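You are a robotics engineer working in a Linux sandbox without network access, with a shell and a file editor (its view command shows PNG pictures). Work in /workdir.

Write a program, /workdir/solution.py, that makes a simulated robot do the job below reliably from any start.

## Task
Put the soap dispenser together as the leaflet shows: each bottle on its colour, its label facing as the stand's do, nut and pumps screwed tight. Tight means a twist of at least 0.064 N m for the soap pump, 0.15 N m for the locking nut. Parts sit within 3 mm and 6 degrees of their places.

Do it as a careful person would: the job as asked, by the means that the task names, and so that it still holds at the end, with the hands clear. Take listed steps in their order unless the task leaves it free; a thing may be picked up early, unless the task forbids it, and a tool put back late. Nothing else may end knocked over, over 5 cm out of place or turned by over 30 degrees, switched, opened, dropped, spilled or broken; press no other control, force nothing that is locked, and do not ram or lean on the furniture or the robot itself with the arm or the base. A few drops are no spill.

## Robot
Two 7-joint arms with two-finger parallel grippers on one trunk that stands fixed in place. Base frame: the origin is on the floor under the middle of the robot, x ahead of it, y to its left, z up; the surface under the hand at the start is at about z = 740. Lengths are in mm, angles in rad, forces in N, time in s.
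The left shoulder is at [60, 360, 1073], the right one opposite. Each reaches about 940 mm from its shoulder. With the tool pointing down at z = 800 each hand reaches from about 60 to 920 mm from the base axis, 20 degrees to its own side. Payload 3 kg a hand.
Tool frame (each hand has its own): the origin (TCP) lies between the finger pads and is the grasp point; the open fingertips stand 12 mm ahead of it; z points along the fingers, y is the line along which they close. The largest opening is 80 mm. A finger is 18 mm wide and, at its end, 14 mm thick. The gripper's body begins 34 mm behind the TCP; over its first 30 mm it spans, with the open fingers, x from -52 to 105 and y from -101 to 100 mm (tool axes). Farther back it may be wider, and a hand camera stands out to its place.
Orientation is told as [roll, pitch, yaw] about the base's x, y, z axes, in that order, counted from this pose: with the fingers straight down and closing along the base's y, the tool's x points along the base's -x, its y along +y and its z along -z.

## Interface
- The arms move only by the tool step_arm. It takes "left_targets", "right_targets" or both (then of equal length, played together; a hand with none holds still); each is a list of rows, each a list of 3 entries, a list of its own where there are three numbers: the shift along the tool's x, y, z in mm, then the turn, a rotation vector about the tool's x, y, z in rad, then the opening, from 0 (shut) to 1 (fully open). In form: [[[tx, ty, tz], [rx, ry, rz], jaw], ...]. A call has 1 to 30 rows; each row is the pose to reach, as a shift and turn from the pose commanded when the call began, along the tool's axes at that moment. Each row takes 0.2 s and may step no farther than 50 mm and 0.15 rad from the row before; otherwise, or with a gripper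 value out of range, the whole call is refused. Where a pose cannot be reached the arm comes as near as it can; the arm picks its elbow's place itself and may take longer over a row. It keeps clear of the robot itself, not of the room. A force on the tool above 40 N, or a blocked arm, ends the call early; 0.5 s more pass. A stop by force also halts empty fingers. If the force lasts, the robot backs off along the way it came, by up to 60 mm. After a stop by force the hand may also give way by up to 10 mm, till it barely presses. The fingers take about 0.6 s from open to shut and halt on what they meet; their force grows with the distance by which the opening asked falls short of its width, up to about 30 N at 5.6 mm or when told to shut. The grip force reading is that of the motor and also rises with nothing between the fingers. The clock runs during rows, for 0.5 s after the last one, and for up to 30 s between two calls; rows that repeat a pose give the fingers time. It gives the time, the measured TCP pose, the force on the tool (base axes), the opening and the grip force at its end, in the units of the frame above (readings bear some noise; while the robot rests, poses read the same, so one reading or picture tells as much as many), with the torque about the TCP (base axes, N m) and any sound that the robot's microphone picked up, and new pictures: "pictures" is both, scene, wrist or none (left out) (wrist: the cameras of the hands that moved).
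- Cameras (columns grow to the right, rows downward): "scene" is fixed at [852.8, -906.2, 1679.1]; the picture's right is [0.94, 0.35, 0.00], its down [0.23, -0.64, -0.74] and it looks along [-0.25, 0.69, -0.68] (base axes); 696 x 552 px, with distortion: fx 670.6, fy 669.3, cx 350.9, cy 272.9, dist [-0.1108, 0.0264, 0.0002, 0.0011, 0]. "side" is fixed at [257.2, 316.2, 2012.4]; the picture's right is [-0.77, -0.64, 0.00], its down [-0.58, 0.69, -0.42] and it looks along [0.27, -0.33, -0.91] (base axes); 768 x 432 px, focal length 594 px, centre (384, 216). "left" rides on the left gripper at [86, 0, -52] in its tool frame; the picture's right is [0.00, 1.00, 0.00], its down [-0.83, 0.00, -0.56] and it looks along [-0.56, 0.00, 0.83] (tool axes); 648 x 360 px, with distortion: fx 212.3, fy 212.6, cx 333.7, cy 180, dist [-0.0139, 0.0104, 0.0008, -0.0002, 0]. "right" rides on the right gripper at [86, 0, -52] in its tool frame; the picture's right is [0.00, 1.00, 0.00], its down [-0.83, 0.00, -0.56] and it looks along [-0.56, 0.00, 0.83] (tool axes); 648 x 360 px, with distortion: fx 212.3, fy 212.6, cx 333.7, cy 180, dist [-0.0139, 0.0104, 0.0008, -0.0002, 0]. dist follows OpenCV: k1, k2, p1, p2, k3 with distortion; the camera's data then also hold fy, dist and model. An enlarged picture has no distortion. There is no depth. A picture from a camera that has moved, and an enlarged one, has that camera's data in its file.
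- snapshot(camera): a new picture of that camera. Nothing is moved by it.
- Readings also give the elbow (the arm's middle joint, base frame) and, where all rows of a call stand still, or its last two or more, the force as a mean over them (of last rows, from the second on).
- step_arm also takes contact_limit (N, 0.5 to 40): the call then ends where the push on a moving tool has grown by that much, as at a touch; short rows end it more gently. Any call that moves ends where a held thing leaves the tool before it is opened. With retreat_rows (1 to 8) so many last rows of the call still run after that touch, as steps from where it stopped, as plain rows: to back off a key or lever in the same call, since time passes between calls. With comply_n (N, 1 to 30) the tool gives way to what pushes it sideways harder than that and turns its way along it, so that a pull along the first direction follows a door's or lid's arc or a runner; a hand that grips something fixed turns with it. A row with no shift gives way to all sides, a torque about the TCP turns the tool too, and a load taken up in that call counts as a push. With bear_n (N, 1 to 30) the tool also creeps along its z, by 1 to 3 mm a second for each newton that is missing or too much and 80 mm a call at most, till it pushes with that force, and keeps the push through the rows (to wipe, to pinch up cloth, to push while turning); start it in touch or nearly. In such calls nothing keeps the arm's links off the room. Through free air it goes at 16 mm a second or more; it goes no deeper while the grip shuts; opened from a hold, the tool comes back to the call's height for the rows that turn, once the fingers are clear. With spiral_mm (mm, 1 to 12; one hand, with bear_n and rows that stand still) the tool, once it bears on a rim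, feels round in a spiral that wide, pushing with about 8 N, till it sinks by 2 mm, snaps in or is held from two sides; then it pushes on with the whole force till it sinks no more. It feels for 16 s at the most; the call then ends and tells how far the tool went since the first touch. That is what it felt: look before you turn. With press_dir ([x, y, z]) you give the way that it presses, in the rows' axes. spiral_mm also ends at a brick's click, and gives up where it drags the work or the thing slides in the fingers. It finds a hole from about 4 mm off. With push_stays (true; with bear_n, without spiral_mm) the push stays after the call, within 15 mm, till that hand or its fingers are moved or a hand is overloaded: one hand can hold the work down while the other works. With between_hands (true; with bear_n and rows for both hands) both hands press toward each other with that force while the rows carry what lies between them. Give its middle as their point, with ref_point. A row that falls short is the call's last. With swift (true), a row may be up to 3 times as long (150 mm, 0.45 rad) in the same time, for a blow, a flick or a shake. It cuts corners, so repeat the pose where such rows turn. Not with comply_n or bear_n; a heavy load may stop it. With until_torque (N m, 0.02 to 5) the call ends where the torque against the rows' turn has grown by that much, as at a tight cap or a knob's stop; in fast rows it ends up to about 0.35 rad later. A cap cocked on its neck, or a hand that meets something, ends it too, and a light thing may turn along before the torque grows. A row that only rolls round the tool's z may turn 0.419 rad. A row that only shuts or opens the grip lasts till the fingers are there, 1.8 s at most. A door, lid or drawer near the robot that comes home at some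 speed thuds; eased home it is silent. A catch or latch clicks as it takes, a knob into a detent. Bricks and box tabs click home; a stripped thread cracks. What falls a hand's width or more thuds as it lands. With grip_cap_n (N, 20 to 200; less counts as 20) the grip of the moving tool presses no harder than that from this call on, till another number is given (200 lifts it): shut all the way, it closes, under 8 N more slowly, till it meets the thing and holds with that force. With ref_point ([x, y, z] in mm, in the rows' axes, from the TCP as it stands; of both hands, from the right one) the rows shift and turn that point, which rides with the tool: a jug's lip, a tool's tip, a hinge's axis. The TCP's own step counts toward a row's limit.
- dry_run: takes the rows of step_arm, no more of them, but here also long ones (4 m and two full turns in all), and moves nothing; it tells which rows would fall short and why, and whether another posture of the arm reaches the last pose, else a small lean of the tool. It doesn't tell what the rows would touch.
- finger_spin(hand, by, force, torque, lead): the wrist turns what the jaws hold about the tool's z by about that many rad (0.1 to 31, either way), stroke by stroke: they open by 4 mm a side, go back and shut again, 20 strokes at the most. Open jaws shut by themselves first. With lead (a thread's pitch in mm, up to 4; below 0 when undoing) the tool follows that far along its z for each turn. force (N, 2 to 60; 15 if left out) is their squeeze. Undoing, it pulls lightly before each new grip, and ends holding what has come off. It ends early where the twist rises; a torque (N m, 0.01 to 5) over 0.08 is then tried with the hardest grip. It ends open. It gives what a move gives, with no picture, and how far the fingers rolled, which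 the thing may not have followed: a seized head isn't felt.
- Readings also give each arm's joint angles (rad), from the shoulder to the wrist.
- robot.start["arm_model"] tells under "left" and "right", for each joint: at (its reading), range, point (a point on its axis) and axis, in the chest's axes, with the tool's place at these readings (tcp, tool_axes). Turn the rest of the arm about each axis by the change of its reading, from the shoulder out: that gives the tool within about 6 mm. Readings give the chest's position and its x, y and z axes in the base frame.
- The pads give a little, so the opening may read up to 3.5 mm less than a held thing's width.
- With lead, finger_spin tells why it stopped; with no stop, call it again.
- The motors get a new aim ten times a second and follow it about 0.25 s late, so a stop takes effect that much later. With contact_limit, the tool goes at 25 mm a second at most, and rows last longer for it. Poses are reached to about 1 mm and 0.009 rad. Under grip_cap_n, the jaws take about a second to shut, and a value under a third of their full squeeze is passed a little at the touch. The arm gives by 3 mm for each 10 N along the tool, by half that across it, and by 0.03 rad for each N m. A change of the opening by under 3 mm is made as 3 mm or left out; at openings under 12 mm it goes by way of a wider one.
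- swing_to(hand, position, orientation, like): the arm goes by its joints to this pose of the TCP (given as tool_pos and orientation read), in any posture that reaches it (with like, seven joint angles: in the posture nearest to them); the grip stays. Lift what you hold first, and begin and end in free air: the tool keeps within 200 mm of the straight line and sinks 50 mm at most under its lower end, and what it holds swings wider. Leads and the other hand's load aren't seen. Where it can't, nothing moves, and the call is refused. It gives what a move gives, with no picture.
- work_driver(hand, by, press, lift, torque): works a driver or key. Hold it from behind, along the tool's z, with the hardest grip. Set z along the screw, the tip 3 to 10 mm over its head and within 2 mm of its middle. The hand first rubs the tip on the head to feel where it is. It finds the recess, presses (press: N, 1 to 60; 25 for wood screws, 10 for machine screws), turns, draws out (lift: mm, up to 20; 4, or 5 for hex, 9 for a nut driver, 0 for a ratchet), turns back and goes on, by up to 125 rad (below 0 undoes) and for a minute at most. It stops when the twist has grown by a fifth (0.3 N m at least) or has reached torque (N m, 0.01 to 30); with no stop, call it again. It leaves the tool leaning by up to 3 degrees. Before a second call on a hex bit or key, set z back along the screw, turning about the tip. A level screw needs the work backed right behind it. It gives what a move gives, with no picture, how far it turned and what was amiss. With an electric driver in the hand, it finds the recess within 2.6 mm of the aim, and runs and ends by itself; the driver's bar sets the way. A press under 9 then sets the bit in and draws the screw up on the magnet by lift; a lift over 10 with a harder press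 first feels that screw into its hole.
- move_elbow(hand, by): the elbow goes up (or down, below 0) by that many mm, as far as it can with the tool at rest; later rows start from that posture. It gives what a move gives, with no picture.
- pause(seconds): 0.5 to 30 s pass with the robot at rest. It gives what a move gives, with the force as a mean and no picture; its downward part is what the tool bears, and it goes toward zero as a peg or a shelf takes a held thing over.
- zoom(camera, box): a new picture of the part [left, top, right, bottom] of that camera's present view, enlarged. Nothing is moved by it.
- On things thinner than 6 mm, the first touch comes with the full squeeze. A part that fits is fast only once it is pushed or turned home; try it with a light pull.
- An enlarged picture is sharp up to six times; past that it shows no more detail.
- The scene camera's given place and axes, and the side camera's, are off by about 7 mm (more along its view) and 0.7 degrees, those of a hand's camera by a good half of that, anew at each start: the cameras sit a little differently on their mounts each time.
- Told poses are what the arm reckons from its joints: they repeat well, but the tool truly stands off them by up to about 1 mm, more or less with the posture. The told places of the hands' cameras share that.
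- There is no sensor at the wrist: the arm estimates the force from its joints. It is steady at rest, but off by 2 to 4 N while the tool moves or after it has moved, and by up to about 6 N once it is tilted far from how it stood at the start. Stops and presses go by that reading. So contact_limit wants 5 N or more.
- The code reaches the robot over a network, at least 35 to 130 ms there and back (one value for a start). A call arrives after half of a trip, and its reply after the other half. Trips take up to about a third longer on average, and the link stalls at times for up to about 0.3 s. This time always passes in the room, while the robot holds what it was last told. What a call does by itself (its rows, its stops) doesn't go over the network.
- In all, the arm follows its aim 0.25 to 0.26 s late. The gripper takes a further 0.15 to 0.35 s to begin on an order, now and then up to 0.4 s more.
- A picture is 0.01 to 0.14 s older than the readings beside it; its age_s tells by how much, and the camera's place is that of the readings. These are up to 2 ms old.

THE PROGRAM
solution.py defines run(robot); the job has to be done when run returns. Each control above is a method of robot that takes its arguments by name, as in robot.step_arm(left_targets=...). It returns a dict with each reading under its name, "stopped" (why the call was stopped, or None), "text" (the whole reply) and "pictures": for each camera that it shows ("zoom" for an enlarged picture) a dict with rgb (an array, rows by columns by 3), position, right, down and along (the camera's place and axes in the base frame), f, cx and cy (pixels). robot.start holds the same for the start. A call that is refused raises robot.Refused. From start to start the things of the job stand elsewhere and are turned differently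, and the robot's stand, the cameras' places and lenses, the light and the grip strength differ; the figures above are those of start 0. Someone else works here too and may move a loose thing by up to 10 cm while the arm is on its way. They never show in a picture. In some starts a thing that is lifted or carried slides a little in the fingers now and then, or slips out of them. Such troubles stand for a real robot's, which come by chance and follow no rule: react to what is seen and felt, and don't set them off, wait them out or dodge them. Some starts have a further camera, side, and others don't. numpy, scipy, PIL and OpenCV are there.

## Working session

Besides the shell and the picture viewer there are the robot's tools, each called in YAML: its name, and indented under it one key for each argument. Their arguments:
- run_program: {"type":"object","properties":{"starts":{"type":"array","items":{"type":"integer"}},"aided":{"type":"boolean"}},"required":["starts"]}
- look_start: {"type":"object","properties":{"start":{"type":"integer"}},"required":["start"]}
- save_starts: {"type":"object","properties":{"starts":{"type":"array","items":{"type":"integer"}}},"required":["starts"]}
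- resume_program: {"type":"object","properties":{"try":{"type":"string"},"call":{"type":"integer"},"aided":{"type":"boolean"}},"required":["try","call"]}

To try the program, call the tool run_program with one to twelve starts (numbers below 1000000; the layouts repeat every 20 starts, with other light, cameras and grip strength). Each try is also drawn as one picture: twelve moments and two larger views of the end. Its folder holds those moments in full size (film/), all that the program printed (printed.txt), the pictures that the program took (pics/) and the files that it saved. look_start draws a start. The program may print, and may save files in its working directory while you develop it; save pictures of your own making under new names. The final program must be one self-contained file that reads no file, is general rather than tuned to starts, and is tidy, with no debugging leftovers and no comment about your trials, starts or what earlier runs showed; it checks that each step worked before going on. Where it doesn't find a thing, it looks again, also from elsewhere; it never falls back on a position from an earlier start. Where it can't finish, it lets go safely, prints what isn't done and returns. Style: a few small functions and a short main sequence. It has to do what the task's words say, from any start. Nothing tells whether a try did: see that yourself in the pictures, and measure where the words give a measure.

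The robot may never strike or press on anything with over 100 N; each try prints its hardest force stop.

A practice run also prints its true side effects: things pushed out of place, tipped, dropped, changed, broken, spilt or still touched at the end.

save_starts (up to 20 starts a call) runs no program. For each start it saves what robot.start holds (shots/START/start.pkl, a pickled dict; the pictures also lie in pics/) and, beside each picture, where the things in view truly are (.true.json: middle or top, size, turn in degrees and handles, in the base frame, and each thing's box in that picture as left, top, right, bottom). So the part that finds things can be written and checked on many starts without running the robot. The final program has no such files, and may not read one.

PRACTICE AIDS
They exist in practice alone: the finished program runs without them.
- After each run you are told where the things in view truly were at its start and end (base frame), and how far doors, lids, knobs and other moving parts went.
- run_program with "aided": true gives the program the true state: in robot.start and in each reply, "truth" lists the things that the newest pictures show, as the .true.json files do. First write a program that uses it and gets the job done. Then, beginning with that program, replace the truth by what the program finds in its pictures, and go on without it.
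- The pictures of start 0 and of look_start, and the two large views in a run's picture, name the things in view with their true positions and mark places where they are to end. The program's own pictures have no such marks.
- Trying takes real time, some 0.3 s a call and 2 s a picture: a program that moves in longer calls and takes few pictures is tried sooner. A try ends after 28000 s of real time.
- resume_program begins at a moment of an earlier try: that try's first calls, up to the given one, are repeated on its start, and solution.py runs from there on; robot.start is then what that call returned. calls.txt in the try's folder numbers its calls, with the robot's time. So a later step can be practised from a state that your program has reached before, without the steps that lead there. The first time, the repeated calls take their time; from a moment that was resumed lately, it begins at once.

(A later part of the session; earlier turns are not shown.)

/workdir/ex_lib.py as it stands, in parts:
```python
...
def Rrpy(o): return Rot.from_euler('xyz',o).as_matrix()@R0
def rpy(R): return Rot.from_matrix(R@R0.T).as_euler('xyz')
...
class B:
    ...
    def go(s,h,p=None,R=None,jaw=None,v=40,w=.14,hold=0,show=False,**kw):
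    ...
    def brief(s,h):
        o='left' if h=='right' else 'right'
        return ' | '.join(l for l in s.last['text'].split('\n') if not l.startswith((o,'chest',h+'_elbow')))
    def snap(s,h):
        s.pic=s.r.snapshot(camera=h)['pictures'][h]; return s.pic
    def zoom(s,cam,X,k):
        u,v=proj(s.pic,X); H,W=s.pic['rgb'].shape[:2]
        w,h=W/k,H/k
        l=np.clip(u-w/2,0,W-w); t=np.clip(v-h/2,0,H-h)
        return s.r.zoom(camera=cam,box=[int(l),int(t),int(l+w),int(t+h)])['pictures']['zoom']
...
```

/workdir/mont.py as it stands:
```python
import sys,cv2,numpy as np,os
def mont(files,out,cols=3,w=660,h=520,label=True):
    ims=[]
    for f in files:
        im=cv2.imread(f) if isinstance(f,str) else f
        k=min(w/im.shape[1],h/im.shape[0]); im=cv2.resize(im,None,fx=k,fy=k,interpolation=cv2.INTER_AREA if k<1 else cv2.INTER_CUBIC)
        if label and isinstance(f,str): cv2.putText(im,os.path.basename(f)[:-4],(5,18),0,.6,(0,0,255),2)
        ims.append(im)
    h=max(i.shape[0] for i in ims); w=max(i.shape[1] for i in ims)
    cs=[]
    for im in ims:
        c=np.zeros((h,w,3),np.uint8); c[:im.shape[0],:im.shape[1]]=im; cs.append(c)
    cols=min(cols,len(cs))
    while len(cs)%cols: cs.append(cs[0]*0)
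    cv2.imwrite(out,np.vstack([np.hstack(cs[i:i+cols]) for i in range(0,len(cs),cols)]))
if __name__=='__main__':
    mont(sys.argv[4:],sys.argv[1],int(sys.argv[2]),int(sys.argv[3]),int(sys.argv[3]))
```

View /workdir/v/a.png

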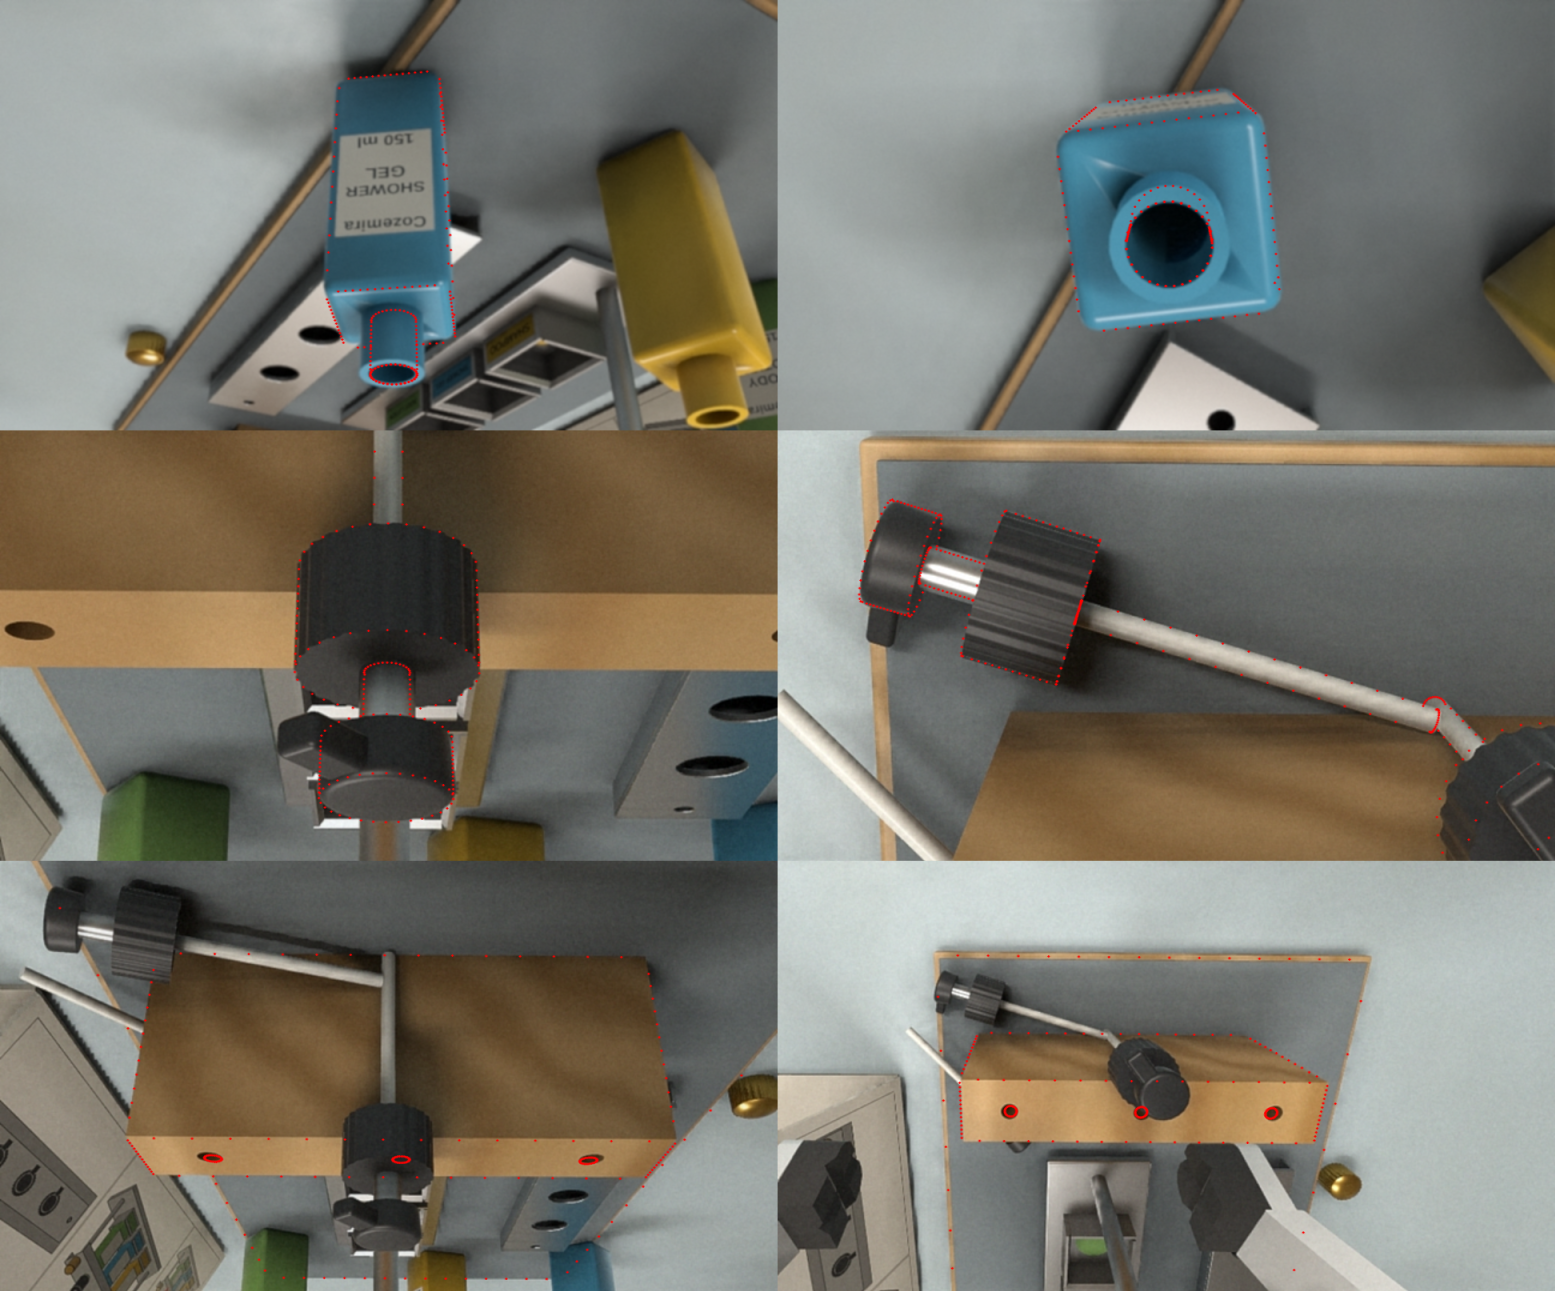

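```bash
cd /workdir
cat ex_lib.py - > solution.py <<'EOF'
def run(robot):
    b=B(robot); rad=np.radians
    def say(t,h):
        r=b.last; extra=[l for l in r['text'].split('\n') if not l.startswith(('left_','right_','chest','time')) and 'joints allow' not in l]
        print(t,r['time_s'],r[h+'_tool_pos'],r[h+'_orientation'],'F',r[h+'_contact_force'],'T',r[h+'_torque'],'w',r[h+'_grip_width'],extra)
    def yaw(h,p,a):
        b.last=robot.swing_to(hand=h,position=list(p),orientation=[0,0,rad(a)],like=[.3,0,0,2.2,0,1,.3+rad(a)*(1 if h=='left' else -1)])
    h='left'; b.go('right',[450,-400,1100])
    for (x,y,a),py in (((609,262,70),122),((485,235,-143),60),((745,201,-121),-2)):
        yaw(h,(x,y,990),a); b.go(h,[x,y,841],jaw=.85,v=25); b.go(h,jaw=0); say('grip',h)
        b.go(h,[x,y,990]); yaw(h,(655,py,990),-90); b.go(h,[655,py,880],v=25)
        b.snap(h)
        b.go(h,[655,py,845],v=4,contact_limit=8); say('in',h)
        b.go(h,jaw=.75); b.go(h,[655,py,990])
    yaw(h,(535,91,950),-90); b.go(h,[535,91,765],jaw=1,v=25); b.go(h,jaw=0); say('bar',h)
    b.go(h,[535,91,930]); b.go(h,[655,91,930]); b.go(h,[655,91,895],v=10); b.snap(h)
    b.go(h,[655,91,855],v=4,contact_limit=8); say('bar on',h); b.snap(h)
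    b.go(h,jaw=1); b.go(h,[655,91,990]);
    yaw(h,(456,-48,950),0); b.go(h,[456,-48,754],jaw=.55,v=25); b.go(h,jaw=0); say('nut',h)
    b.go(h,[456,-48,950]); b.go(h,[655,-58,950],Rrpy([0,0,-np.pi/2])); b.go(h,[655,-58,896],v=10); b.snap(h); b.zoom(h,[655,-58,880],4)
    b.go(h,[655,-58,870],v=2,contact_limit=6); say('nut on',h); b.zoom(h,[655,-58,880],4)
EOF
```

```text
(no output)
```

run_program:
  starts: [18]
  aided: true

```text
start 18: the program ran to its end; ended at 85 s after 52 calls; force stops 0; side effects: wj soap nut is still touched; picture: runs/006_start18/film.png
truly, at the start (base frame, mm): yellow dispenser bottle middle [609.0, 262.0, 811.0], turned 70.0 degrees; blue dispenser bottle middle [485.0, 235.0, 811.0], turned -143.0 degrees; green dispenser bottle middle [745.0, 201.0, 811.0], turned -121.0 degrees; locking bar middle [535.0, 60.0, 758.0], turned -90.0 degrees; soap pump middle [714.0, -190.0, 764.0], turned 73.0 degrees; soap pump middle [657.0, -183.0, 811.0], turned 38.0 degrees; soap pump middle [749.0, -140.0, 764.0], turned -137.0 degrees; locking nut middle [456.0, -48.0, 748.0], turned -109.0 degrees; dispenser stand middle [655.0, 60.0, 813.0], turned -90.0 degrees; dispenser work board middle [625.0, 60.0, 784.0], turned -90.0 degrees; soap dispenser leaflet middle [901.0, 74.0, 873.0], turned -90.0 degrees
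truly, at the end (base frame, mm): yellow dispenser bottle middle [656.0, 122.0, 821.0], turned -89.0 degrees; blue dispenser bottle middle [655.0, 60.0, 821.0], turned -92.0 degrees; green dispenser bottle middle [655.0, -2.0, 821.0], turned -90.0 degrees; locking bar middle [656.0, 59.0, 857.0], turned -90.0 degrees; soap pump middle [714.0, -190.0, 764.0], turned 73.0 degrees; soap pump middle [594.0, -278.0, 754.0], turned -99.0 degrees; soap pump middle [749.0, -140.0, 764.0], turned -138.0 degrees; locking nut middle [655.0, -58.0, 879.0], turned 161.0 degrees; dispenser work board middle [625.0, 60.0, 784.0], turned -90.0 degrees; dispenser stand middle [655.0, 60.0, 813.0], turned -90.0 degrees; soap dispenser leaflet middle [901.0, 74.0, 873.0], turned -90.0 degrees
 [-0.004, -0.002, -1.567] | left_contact_force: [0.4, 2.8, 0.4] | left_torque: [-0.21, 0.0, 0.23] | left_grip_width: 42.1 | left_finger_force: 37.4 | left_joint angles: [0.524, 0.719, 0.028, 1.593, -0.019, 0.831, -1.011] | left joints allow a turn about the tool's z of: [2.967, -3.491] | stopped in row 9 (left hand): the force on the tool changed by as much as was asked; the commanded pose now lies on the row's line, as far along as the tool got
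in 50.8 [655.1, -2.1, 850.7] [-0.004, -0.002, -1.567] F [0.4, 2.8, 0.4] T [-0.21, 0.0, 0.23] w 42.1 ["stopped in row 9 (left hand): the force on the tool changed by as much as was asked; the commanded pose now lies on the row's line, as far along as the tool got"]
bar 59.2 [534.6, 91.7, 765.3] [0.004, 0.0, -1.569] F [-0.5, 6.5, 5.4] T [-0.18, -0.11, 0.26] w 51.3 []
time_s: 66.5 | left_tool_pos: [654.9, 90.9, 863.7] | left_orientation: [0.002, -0.002, -1.569] | left_contact_force: [1.1, 1.1, -1.8] | left_torque: [0.02, 0.11, 0.1] | left_grip_width: 51.3 | left_finger_force: 36.7 | left_joint angles: [0.4, 0.576, 0.028, 1.81, -0.021, 0.754, -1.133] | left joints allow a turn about the tool's z of: [2.967, -3.665] | stopped in row 10 (left hand): the force on the tool changed by as much as was asked; the commanded pose now lies on the row's line, as far along as the tool got
bar on 66.5 [654.9, 90.9, 863.7] [0.002, -0.002, -1.569] F [1.1, 1.1, -1.8] T [0.02, 0.11, 0.1] w 51.3 ["stopped in row 10 (left hand): the force on the tool changed by as much as was asked; the commanded pose now lies on the row's line, as far along as the tool got"]
nut 75.9 [455.5, -47.4, 753.5] [-0.002, -0.003, -0.003] F [0.5, 2.1, -0.3] T [-0.34, 0.08, 0.14] w 23.0 []
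time_s: 85.0 | left_tool_pos: [654.9, -57.7, 883.9] | left_orientation: [0.0, -0.005, -1.564] | left_contact_force: [2.1, 1.2, -0.2] | left_torque: [-0.12, 0.14, -0.02] | left_grip_width: 23.0 | left_finger_force: 36.7 | left_joint angles: [0.471, 0.77, 0.183, 1.424, -0.15, 0.958, -0.873] | left joints allow a turn about the tool's z of: [2.967, -3.316] | stopped in row 8 (left hand): the force on the tool changed by as much as was asked; the commanded pose now lies on the row's line, as far along as the tool got
nut on 85.0 [654.9, -57.7, 883.9] [0.0, -0.005, -1.564] F [2.1, 1.2, -0.2] T [-0.12, 0.14, -0.02] w 23.0 ["stopped in row 8 (left hand): the force on the tool changed by as much as was asked; the commanded pose now lies on the row's line, as far along as the tool got"]
```

```bash
cd /workdir; grep -v ^time_s runs/006_start18/printed.txt | cut -c1-130; python3 mont.py v/a.png 3 600 runs/006_start18/film/{00,05,11}*.png $(ls runs/006_start18/pics/*.png | tail -4 | grep -v xx | sed -n '1p;3p;4p'); sed -i 's/if show or s.last\[.stopped.\] or .reach. in/if show or "out of reach" in/' ex_lib.py
```

```text
grip 8.1 [609.8, 261.8, 841.1] [0.004, 0.002, 1.222] F [-1.2, 3.2, 0.2] T [-0.38, -0.07, 0.01] w 42.1 []
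in 18.1 [653.8, 122.4, 850.7] [0.0, -0.002, -1.572] F [0.0, 2.0, 0.7] T [-0.14, 0.07, 0.16] w 42.1 ["stopped in row 9 (left hand):
grip 26.6 [485.2, 234.9, 840.2] [0.0, -0.002, -2.499] F [1.5, 2.3, -1.2] T [-0.33, 0.17, 0.05] w 42.1 []
in 34.8 [655.3, 60.1, 849.5] [0.0, -0.002, -1.571] F [0.1, 2.7, 0.1] T [-0.26, 0.03, 0.16] w 42.1 ["stopped in row 9 (left hand): 
grip 43.0 [745.4, 200.2, 840.9] [-0.002, 0.002, -2.113] F [-0.1, 2.8, -0.5] T [-0.34, -0.13, 0.11] w 42.1 []
in 50.8 [655.1, -2.1, 850.7] [-0.004, -0.002, -1.567] F [0.4, 2.8, 0.4] T [-0.21, 0.0, 0.23] w 42.1 ["stopped in row 9 (left hand)
bar 59.2 [534.6, 91.7, 765.3] [0.004, 0.0, -1.569] F [-0.5, 6.5, 5.4] T [-0.18, -0.11, 0.26] w 51.3 []
bar on 66.5 [654.9, 90.9, 863.7] [0.002, -0.002, -1.569] F [1.1, 1.1, -1.8] T [0.02, 0.11, 0.1] w 51.3 ["stopped in row 10 (left h
nut 75.9 [455.5, -47.4, 753.5] [-0.002, -0.003, -0.003] F [0.5, 2.1, -0.3] T [-0.34, 0.08, 0.14] w 23.0 []
nut on 85.0 [654.9, -57.7, 883.9] [0.0, -0.005, -1.564] F [2.1, 1.2, -0.2] T [-0.12, 0.14, -0.02] w 23.0 ["stopped in row 8 (left 
```

View /workdir/v/a.png

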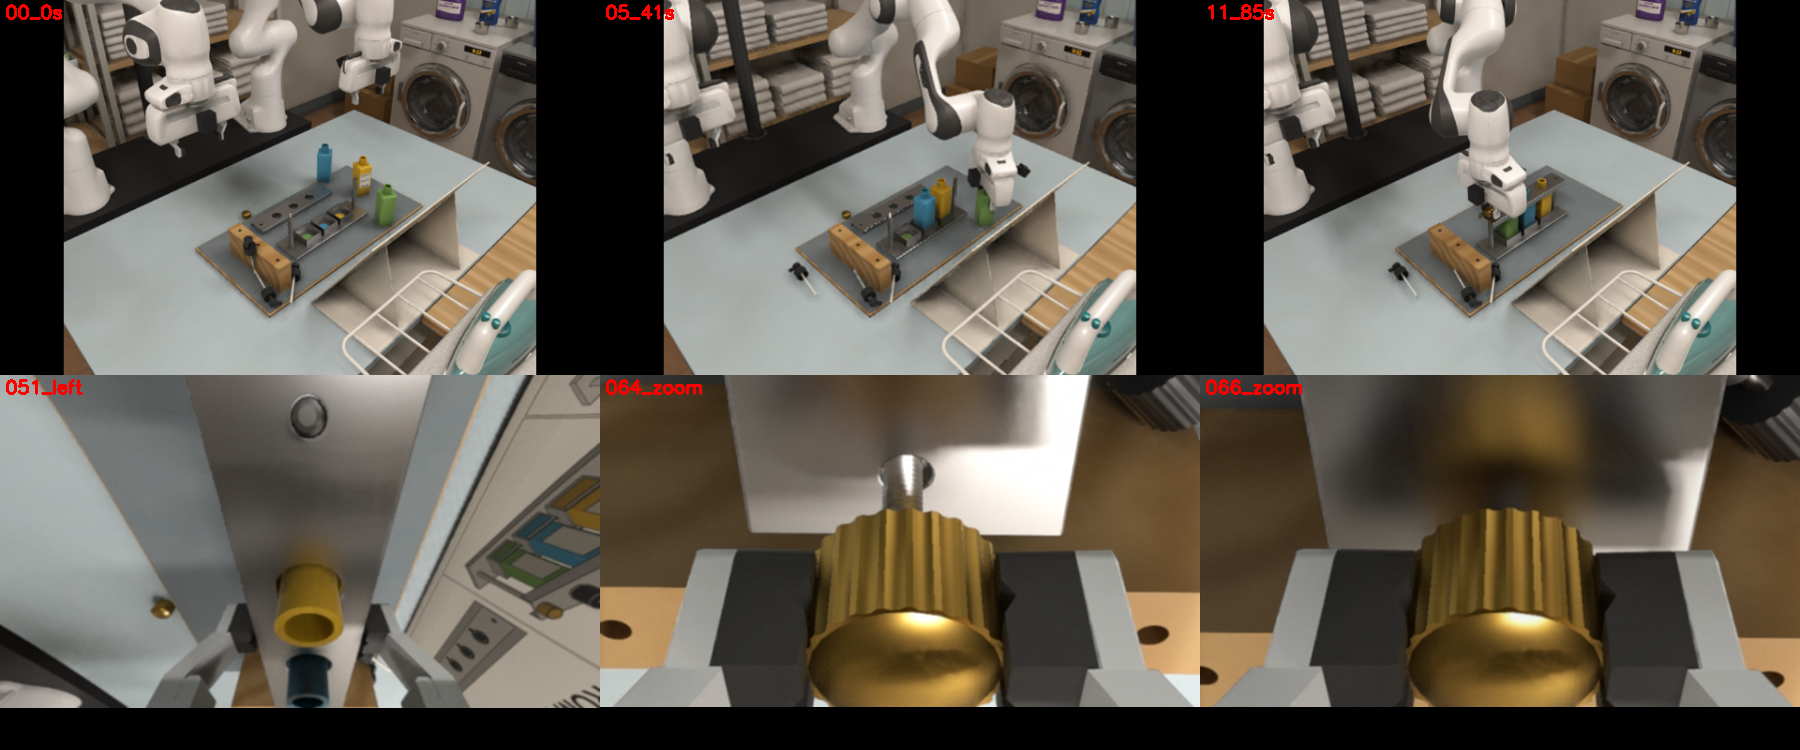

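```bash
cd /workdir; cat >> ex_lib.py <<'EOF'
    def say(b,t,h):
        r=b.last; extra=[l[:230] for l in r['text'].split('\n') if not l.startswith(('left_','right_','chest','time')) and 'joints allow' not in l]
        print(t,r['time_s'],r[h+'_tool_pos'],r[h+'_orientation'],'F',r[h+'_contact_force'],'T',r[h+'_torque'],'w',r[h+'_grip_width'],extra)
    def yaw(b,h,p,a):
        b.last=b.r.swing_to(hand=h,position=list(p),orientation=[0,0,np.radians(a)],like=[.3,0,0,2.2,0,1,.3+np.radians(a)*(1 if h=='left' else -1)])
    def truth(b,name,cam='side'):
        print('   ',[(t['centre'],t['yaw'],t['tilt']) for t in b.r.snapshot(camera=cam)['truth'] if name in t['name']])
EOF
cat ex_lib.py - > solution.py <<'EOF'
def run(robot):
    b=B(robot); h='left'; b.jaw[h]=0
    for i in range(14):
        b.last=robot.finger_spin(hand=h,by=3.0,force=15,torque=0.25,lead=1.0); b.say('spin',h); b.truth('nut',h)
        if i==0: print({k:v for k,v in b.last.items() if not k.startswith(('left_','right_','text','truth','chest'))})
        if 'twist' in b.last['text'] or b.last['stopped']: break
    print({k:v for k,v in b.last.items() if not k.startswith(('left_','right_','text','truth','chest'))})
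EOF
```

```text
(no output)
```

resume_program:
  try: "006_start18"
  call: 52
  aided: true

```text
start 18: the program ran to its end; ended at 372 s after 26 calls; force stops 0; side effects: none; picture: runs/007_start18/film.png
truly, at the start (base frame, mm): yellow dispenser bottle middle [609.0, 262.0, 811.0], turned 70.0 degrees; blue dispenser bottle middle [485.0, 235.0, 811.0], turned -143.0 degrees; green dispenser bottle middle [745.0, 201.0, 811.0], turned -121.0 degrees; locking bar middle [535.0, 60.0, 758.0], turned -90.0 degrees; soap pump middle [714.0, -190.0, 764.0], turned 73.0 degrees; soap pump middle [657.0, -183.0, 811.0], turned 38.0 degrees; soap pump middle [749.0, -140.0, 764.0], turned -137.0 degrees; locking nut middle [456.0, -48.0, 748.0], turned -109.0 degrees; dispenser stand middle [655.0, 60.0, 813.0], turned -90.0 degrees; dispenser work board middle [625.0, 60.0, 784.0], turned -90.0 degrees; soap dispenser leaflet middle [901.0, 74.0, 873.0], turned -90.0 degrees
truly, at the end (base frame, mm): yellow dispenser bottle middle [654.0, 122.0, 821.0], turned -90.0 degrees; blue dispenser bottle middle [654.0, 60.0, 821.0], turned -90.0 degrees; green dispenser bottle middle [654.0, -2.0, 821.0], turned -90.0 degrees; locking bar middle [654.0, 59.0, 857.0], turned -91.0 degrees; soap pump middle [714.0, -190.0, 764.0], turned 73.0 degrees; soap pump middle [594.0, -278.0, 754.0], turned -99.0 degrees; soap pump middle [749.0, -140.0, 764.0], turned -138.0 degrees; locking nut middle [654.0, -58.0, 873.0], turned 149.0 degrees; dispenser work board middle [625.0, 60.0, 784.0], turned -90.0 degrees; dispenser stand middle [655.0, 60.0, 813.0], turned -90.0 degrees; soap dispenser leaflet middle [901.0, 74.0, 873.0],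 turned -90.0 degrees
d': None, 'time_s': 101.3, 'fingers rolled': 3.002, 'strokes': 3, 'pictures': {}}
spin 118.2 [654.9, -58.3, 883.1] [-0.003, -0.007, 2.894] F [1.2, 3.9, -0.7] T [-0.39, -0.01, 0.15] w 38.1 ['fingers rolled: 3.002', 'strokes: 3']
    [([655.0, -58.0, 878.0], 177.0, 0)]
spin 142.7 [655.0, -58.2, 882.2] [-0.005, -0.007, 3.03] F [0.2, 1.8, -2.0] T [-0.18, -0.06, 0.1] w 38.1 ['fingers rolled: 3.002', 'strokes: 3']
    [([655.0, -58.0, 878.0], 6.0, 0)]
spin 159.9 [654.6, -58.0, 881.8] [-0.001, -0.007, 2.121] F [-0.7, 2.3, 0.4] T [-0.31, -0.08, 0.11] w 37.5 ['fingers rolled: 3.002', 'strokes: 2']
    [([655.0, -58.0, 877.0], -166.0, 0)]
spin 183.7 [654.4, -58.1, 881.3] [-0.008, -0.007, 2.26] F [-0.2, 2.0, -1.6] T [-0.27, -0.18, -0.05] w 37.5 ['fingers rolled: 3.002', 'strokes: 3']
    [([655.0, -58.0, 877.0], 26.0, 0)]
spin 208.3 [654.7, -58.7, 880.3] [-0.011, -0.002, 2.396] F [-0.5, 2.2, -0.7] T [-0.21, -0.12, 0.06] w 37.3 ['fingers rolled: 3.002', 'strokes: 3']
    [([655.0, -58.0, 876.0], -142.0, 0)]
spin 232.8 [654.5, -58.5, 880.6] [-0.01, 0.005, 2.529] F [0.4, 1.8, -0.5] T [-0.11, -0.1, 0.04] w 38.3 ['fingers rolled: 3.002', 'strokes: 3']
    [([655.0, -58.0, 876.0], 47.0, 0)]
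spin 256.6 [654.7, -58.6, 880.1] [-0.003, 0.005, 2.663] F [1.7, 1.9, -1.1] T [-0.25, 0.13, -0.07] w 38.3 ['fingers rolled: 3.002', 'strokes: 3']
    [([655.0, -58.0, 875.0], -124.0, 0)]
spin 280.9 [654.3, -58.2, 879.6] [-0.002, 0.012, 2.801] F [1.1, 3.7, -0.9] T [-0.46, 0.01, 0.06] w 38.3 ['fingers rolled: 3.002', 'strokes: 3']
    [([655.0, -58.0, 875.0], 65.0, 0)]
spin 304.8 [654.5, -58.3, 879.1] [0.002, 0.015, 2.929] F [-0.4, 2.1, -0.6] T [-0.18, -0.09, -0.07] w 38.6 ['fingers rolled: 3.002', 'strokes: 3']
    [([654.0, -58.0, 874.0], -106.0, 0)]
spin 329.2 [654.2, -58.3, 878.4] [0.008, 0.021, 3.061] F [1.3, 2.6, -1.1] T [-0.32, 0.04, 0.03] w 38.6 ['fingers rolled: 3.002', 'strokes: 3']
    [([655.0, -58.0, 874.0], 84.0, 0)]
spin 346.2 [653.7, -57.8, 878.3] [-0.003, 0.024, 2.152] F [0.8, 3.1, -0.1] T [-0.47, 0.0, 0.0] w 38.9 ['fingers rolled: 3.002', 'strokes: 2']
    [([655.0, -58.0, 873.0], -87.0, 0)]
spin 371.4 [653.7, -58.0, 877.7] [0.021, 0.016, 2.958] F [-0.3, 1.3, -0.7] T [-0.21, -0.1, 0.06] w 37.3 ['fingers rolled: 1.501', 'strokes: 3', 'stopped: the twist at the wrist rose to the torque asked for']
    [([654.0, -58.0, 873.0], 149.0, 0)]
{'stopped': 'the twist at the wrist rose to the torque asked for', 'time_s': 371.4, 'fingers rolled': 1.501, 'strokes': 3, 'pictures': {}}
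```

```bash
cd /workdir; tail -3 runs/007_start18/calls.txt; cat ex_lib.py - > solution.py <<'EOF'
def run(robot):
    b=B(robot); h='left'; b.jaw[h]=.5
    b.go(h,[654.5,-58,879],Rrpy([0,0,-2])); b.go(h,[654.5,-58,878],Rrpy([0,0,0])); b.say('open',h)
    for i in range(3):
        b.last=robot.step_arm(left_targets=[[[0,0,0],[0,0,.05],.5]]*3); b.say('free',h)
    b.go(h,jaw=0,grip_cap_n=200); b.say('shut',h)
    for i in range(14):
        b.last=robot.step_arm(left_targets=[[[0,0,0],[0,0,.04 if i<8 else .15],0]]*3); b.say('turn',h)
        if i%2: b.truth('nut',h)
    for i in range(10):
        b.last=robot.step_arm(left_targets=[[[0,0,0],[0,0,-.04 if i<5 else -.15],0]]*3); b.say('back',h)
        if i%2: b.truth('nut',h)
EOF
```

```text
76 346.3 s snapshot
77 371.4 s finger_spin
78 371.6 s snapshot
```

resume_program:
  try: "007_start18"
  call: 78
  aided: true

```text
start 18: the program ran to its end; ended at 415 s after 42 calls; force stops 0; side effects: wj soap nut is still touched; picture: runs/008_start18/film.png
truly, at the start (base frame, mm): yellow dispenser bottle middle [609.0, 262.0, 811.0], turned 70.0 degrees; blue dispenser bottle middle [485.0, 235.0, 811.0], turned -143.0 degrees; green dispenser bottle middle [745.0, 201.0, 811.0], turned -121.0 degrees; locking bar middle [535.0, 60.0, 758.0], turned -90.0 degrees; soap pump middle [714.0, -190.0, 764.0], turned 73.0 degrees; soap pump middle [657.0, -183.0, 811.0], turned 38.0 degrees; soap pump middle [749.0, -140.0, 764.0], turned -137.0 degrees; locking nut middle [456.0, -48.0, 748.0], turned -109.0 degrees; dispenser stand middle [655.0, 60.0, 813.0], turned -90.0 degrees; dispenser work board middle [625.0, 60.0, 784.0], turned -90.0 degrees; soap dispenser leaflet middle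 [901.0, 74.0, 873.0], turned -90.0 degrees
truly, at the end (base frame, mm): yellow dispenser bottle middle [654.0, 122.0, 821.0], turned -90.0 degrees; blue dispenser bottle middle [654.0, 60.0, 821.0], turned -90.0 degrees; green dispenser bottle middle [654.0, -2.0, 821.0], turned -90.0 degrees; locking bar middle [654.0, 59.0, 857.0], turned -91.0 degrees; soap pump middle [714.0, -190.0, 764.0], turned 73.0 degrees; soap pump middle [594.0, -278.0, 754.0], turned -99.0 degrees; soap pump middle [749.0, -140.0, 764.0], turned -138.0 degrees; locking nut middle [654.0, -58.0, 873.0], turned 177.0 degrees; dispenser work board middle [625.0, 60.0, 784.0], turned -90.0 degrees; dispenser stand middle [655.0, 60.0, 813.0], turned -90.0 degrees; soap dispenser leaflet middle [901.0, 74.0, 873.0], turned -90.0 degrees
.17, 0.01, 0.53] w 23.0 []
turn 390.7 [654.5, -58.3, 878.1] [-0.004, -0.003, -0.373] F [3.1, -2.9, -1.2] T [-0.31, 0.01, 0.42] w 23.2 []
    [([654.0, -58.0, 873.0], 142.0, 0)]
turn 392.1 [654.2, -58.2, 878.1] [-0.002, 0.0, -0.417] F [2.3, -3.1, -0.9] T [-0.03, 0.02, 0.28] w 23.5 []
turn 393.3 [654.4, -58.3, 878.0] [-0.002, 0.002, -0.456] F [0.1, -1.3, -1.4] T [-0.49, 0.13, 0.39] w 23.5 []
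    [([654.0, -58.0, 873.0], 141.0, 0)]
turn 394.7 [654.2, -58.3, 877.9] [0.0, 0.003, -0.616] F [-0.4, 0.1, -2.3] T [-0.41, -0.04, 0.17] w 24.0 []
turn 395.9 [654.1, -58.3, 877.9] [0.0, 0.005, -0.768] F [-0.5, -0.4, -0.8] T [-0.21, 0.03, 0.13] w 24.0 []
    [([654.0, -58.0, 873.0], 141.0, 0)]
turn 397.2 [654.0, -58.2, 877.9] [0.0, -0.004, -0.918] F [0.0, 0.3, -0.9] T [-0.25, 0.07, 0.05] w 23.5 []
turn 398.5 [654.0, -58.1, 878.1] [-0.002, 0.0, -1.066] F [0.1, 0.0, -1.9] T [-0.38, -0.05, 0.17] w 23.0 []
    [([654.0, -58.0, 873.0], 141.0, 0)]
turn 399.8 [653.7, -57.9, 877.8] [-0.002, 0.002, -1.208] F [-1.8, -0.3, -2.4] T [-0.24, -0.13, 0.39] w 23.5 []
turn 401.1 [653.6, -57.6, 878.0] [-0.002, 0.004, -1.363] F [-0.3, -0.3, -2.1] T [-0.36, 0.02, 0.35] w 24.0 []
    [([654.0, -58.0, 873.0], 141.0, 0)]
back 402.4 [653.6, -57.6, 878.0] [-0.001, 0.0, -1.336] F [-2.4, 3.3, -2.4] T [-0.23, 0.06, -0.09] w 24.0 []
back 403.6 [653.6, -57.7, 878.0] [-0.002, 0.002, -1.292] F [-2.6, 3.3, -1.9] T [-0.25, -0.11, -0.01] w 23.8 []
    [([654.0, -58.0, 873.0], 141.0, 0)]
back 405.0 [653.6, -57.7, 878.0] [-0.002, 0.003, -1.255] F [-2.7, 3.9, -2.6] T [-0.16, -0.06, -0.02] w 23.8 []
back 407.0 [653.6, -57.8, 878.0] [0.0, -0.001, -1.213] F [0.6, 0.6, -2.0] T [-0.15, 0.0, 0.07] w 23.5 []
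    [([654.0, -58.0, 873.0], 141.0, 0)]
back 408.3 [653.5, -57.6, 878.0] [-0.002, -0.001, -1.178] F [-1.8, -0.2, -1.6] T [-0.13, -0.09, -0.06] w 23.2 []
back 409.6 [653.6, -57.8, 878.1] [-0.002, 0.003, -1.031] F [-1.0, 5.0, -0.5] T [-0.39, 0.01, -0.48] w 23.0 []
    [([654.0, -58.0, 873.0], 142.0, 0)]
back 410.9 [653.5, -57.8, 878.1] [-0.001, 0.003, -0.883] F [-2.6, -0.1, -0.9] T [-0.29, -0.03, -0.31] w 23.0 []
back 412.1 [653.5, -57.8, 878.2] [-0.002, 0.002, -0.721] F [-2.5, -0.2, -0.8] T [0.03, -0.03, -0.05] w 23.0 []
    [([654.0, -58.0, 873.0], 159.0, 0)]
back 413.5 [653.5, -57.9, 878.2] [-0.002, 0.003, -0.574] F [-2.7, 1.2, -0.1] T [-0.22, 0.04, 0.14] w 23.0 []
back 414.7 [653.5, -58.0, 878.2] [-0.002, 0.004, -0.417] F [-2.1, 0.2, 1.0] T [-0.19, 0.03, -0.11] w 22.7 []
    [([654.0, -58.0, 873.0], 177.0, 0)]
```

```bash
cd /workdir; cat runs/008_start18/printed.txt | sed -E 's/^(\w+) [0-9.]+ \[[^]]*\]/\1/'
```

```text
open [-0.003, 0.001, 0.002] F [1.8, 1.5, -0.4] T [-0.26, 0.17, -0.03] w 40.2 []
free [-0.004, 0.002, -0.049] F [1.5, 1.6, -1.3] T [-0.3, 0.19, -0.02] w 40.2 []
free [-0.004, 0.001, -0.105] F [1.7, 2.3, -2.1] T [-0.29, 0.21, 0.06] w 40.2 []
free [-0.003, 0.002, -0.152] F [1.6, 2.5, -1.9] T [-0.35, 0.13, -0.05] w 40.2 []
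shut [-0.003, 0.002, -0.152] F [1.8, 0.6, -1.9] T [-0.35, 0.29, -0.07] w 23.0 []
turn [-0.003, 0.0, -0.175] F [4.3, -0.6, -1.9] T [-0.33, 0.22, 0.35] w 22.7 []
turn [-0.004, 0.0, -0.215] F [2.1, -1.3, -1.5] T [-0.34, 0.0, 0.36] w 22.7 []
    [([654.0, -58.0, 873.0], 146.0, 0)]
turn [-0.004, 0.0, -0.256] F [2.8, -1.6, -2.1] T [-0.16, 0.05, 0.56] w 22.7 []
turn [-0.004, 0.0, -0.293] F [1.5, -3.1, -1.5] T [-0.14, 0.0, 0.52] w 22.7 []
    [([654.0, -58.0, 873.0], 143.0, 0)]
turn [-0.004, -0.004, -0.333] F [3.0, -1.7, -1.2] T [-0.17, 0.01, 0.53] w 23.0 []
turn [-0.004, -0.003, -0.373] F [3.1, -2.9, -1.2] T [-0.31, 0.01, 0.42] w 23.2 []
    [([654.0, -58.0, 873.0], 142.0, 0)]
turn [-0.002, 0.0, -0.417] F [2.3, -3.1, -0.9] T [-0.03, 0.02, 0.28] w 23.5 []
turn [-0.002, 0.002, -0.456] F [0.1, -1.3, -1.4] T [-0.49, 0.13, 0.39] w 23.5 []
    [([654.0, -58.0, 873.0], 141.0, 0)]
turn [0.0, 0.003, -0.616] F [-0.4, 0.1, -2.3] T [-0.41, -0.04, 0.17] w 24.0 []
turn [0.0, 0.005, -0.768] F [-0.5, -0.4, -0.8] T [-0.21, 0.03, 0.13] w 24.0 []
    [([654.0, -58.0, 873.0], 141.0, 0)]
turn [0.0, -0.004, -0.918] F [0.0, 0.3, -0.9] T [-0.25, 0.07, 0.05] w 23.5 []
turn [-0.002, 0.0, -1.066] F [0.1, 0.0, -1.9] T [-0.38, -0.05, 0.17] w 23.0 []
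    [([654.0, -58.0, 873.0], 141.0, 0)]
turn [-0.002, 0.002, -1.208] F [-1.8, -0.3, -2.4] T [-0.24, -0.13, 0.39] w 23.5 []
turn [-0.002, 0.004, -1.363] F [-0.3, -0.3, -2.1] T [-0.36, 0.02, 0.35] w 24.0 []
    [([654.0, -58.0, 873.0], 141.0, 0)]
back [-0.001, 0.0, -1.336] F [-2.4, 3.3, -2.4] T [-0.23, 0.06, -0.09] w 24.0 []
back [-0.002, 0.002, -1.292] F [-2.6, 3.3, -1.9] T [-0.25, -0.11, -0.01] w 23.8 []
    [([654.0, -58.0, 873.0], 141.0, 0)]
back [-0.002, 0.003, -1.255] F [-2.7, 3.9, -2.6] T [-0.16, -0.06, -0.02] w 23.8 []
back [0.0, -0.001, -1.213] F [0.6, 0.6, -2.0] T [-0.15, 0.0, 0.07] w 23.5 []
    [([654.0, -58.0, 873.0], 141.0, 0)]
back [-0.002, -0.001, -1.178] F [-1.8, -0.2, -1.6] T [-0.13, -0.09, -0.06] w 23.2 []
back [-0.002, 0.003, -1.031] F [-1.0, 5.0, -0.5] T [-0.39, 0.01, -0.48] w 23.0 []
    [([654.0, -58.0, 873.0], 142.0, 0)]
back [-0.001, 0.003, -0.883] F [-2.6, -0.1, -0.9] T [-0.29, -0.03, -0.31] w 23.0 []
back [-0.002, 0.002, -0.721] F [-2.5, -0.2, -0.8] T [0.03, -0.03, -0.05] w 23.0 []
    [([654.0, -58.0, 873.0], 159.0, 0)]
back [-0.002, 0.003, -0.574] F [-2.7, 1.2, -0.1] T [-0.22, 0.04, 0.14] w 23.0 []
back [-0.002, 0.004, -0.417] F [-2.1, 0.2, 1.0] T [-0.19, 0.03, -0.11] w 22.7 []
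    [([654.0, -58.0, 873.0], 177.0, 0)]
```

```bash
cd /workdir
cat ex_lib.py - > solution.py <<'EOF'
def run(robot):
    b=B(robot); h='left'
    b.yaw(h,(697,239,990),-30); b.go(h,[697,239,841],jaw=.7,v=30); b.go(h,jaw=0); b.say('grip',h)
    b.go(h,[697,239,990]); b.go(h,[655,-2,990],Rrpy([0,0,-np.pi/2])); b.go(h,[655,-2,875],v=30)
    b.go(h,[655,-2,845],v=5,contact_limit=8); b.say('in',h)
    b.go(h,jaw=.75); b.go(h,[655,-2,990]); b.go(h,[450,400,1100])
    h='right'; Z=np.array([0,0,1.]); a=np.array([-.927,.375,0]); a/=np.linalg.norm(a); c=np.array([544.2,-320,757.])
    z=(-a-Z)/2**.5; x=(Z-a)/2**.5; R=np.c_[x,np.cross(z,x),z]; c=c-z*1.4
    b.last=robot.swing_to(hand=h,position=list(c+120*Z),orientation=list(rpy(R)),like=[0,.3,0,2.4,0,0,-3.1]); b.say('over',h)
    b.go(h,c+15*Z,R,jaw=.6,v=30);b.go(h,c,R,v=5,contact_limit=8); b.say('down',h); b.snap(h); b.go(h,jaw=0); b.say('grip',h)
    b.go(h,c+200*Z); b.snap(h)
    R=Rrpy([0,-np.pi/4,.5]); z=R[:,2]; n=np.array([z[0],z[1],0]);n/=np.linalg.norm(n)
    t=np.array([655,-2,0])-3*n
    b.last=robot.swing_to(hand=h,position=list(t+985*Z),orientation=list(rpy(R)),like=[.5,.3,0,2.2,0,0,0]); b.say('over',h); b.snap(h); b.truth('pump',h)
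    b.go(h,t+900*Z,R,v=15); b.snap(h); b.go(h,t+870*Z,R,v=3,contact_limit=6); b.say('on',h); b.truth('pump',h)
    b.go(h,jaw=.7); b.truth('pump',h); b.go(h,t+890*Z-60*z); b.go(h,[655,-2,960],Rrpy([0,0,1.2]));b.go(h,[655,-2,960],Rrpy([0,0,3.1])); b.snap(h);b.say('top',h)
    print(b.brief(h))
EOF
```

```text
(no output)
```

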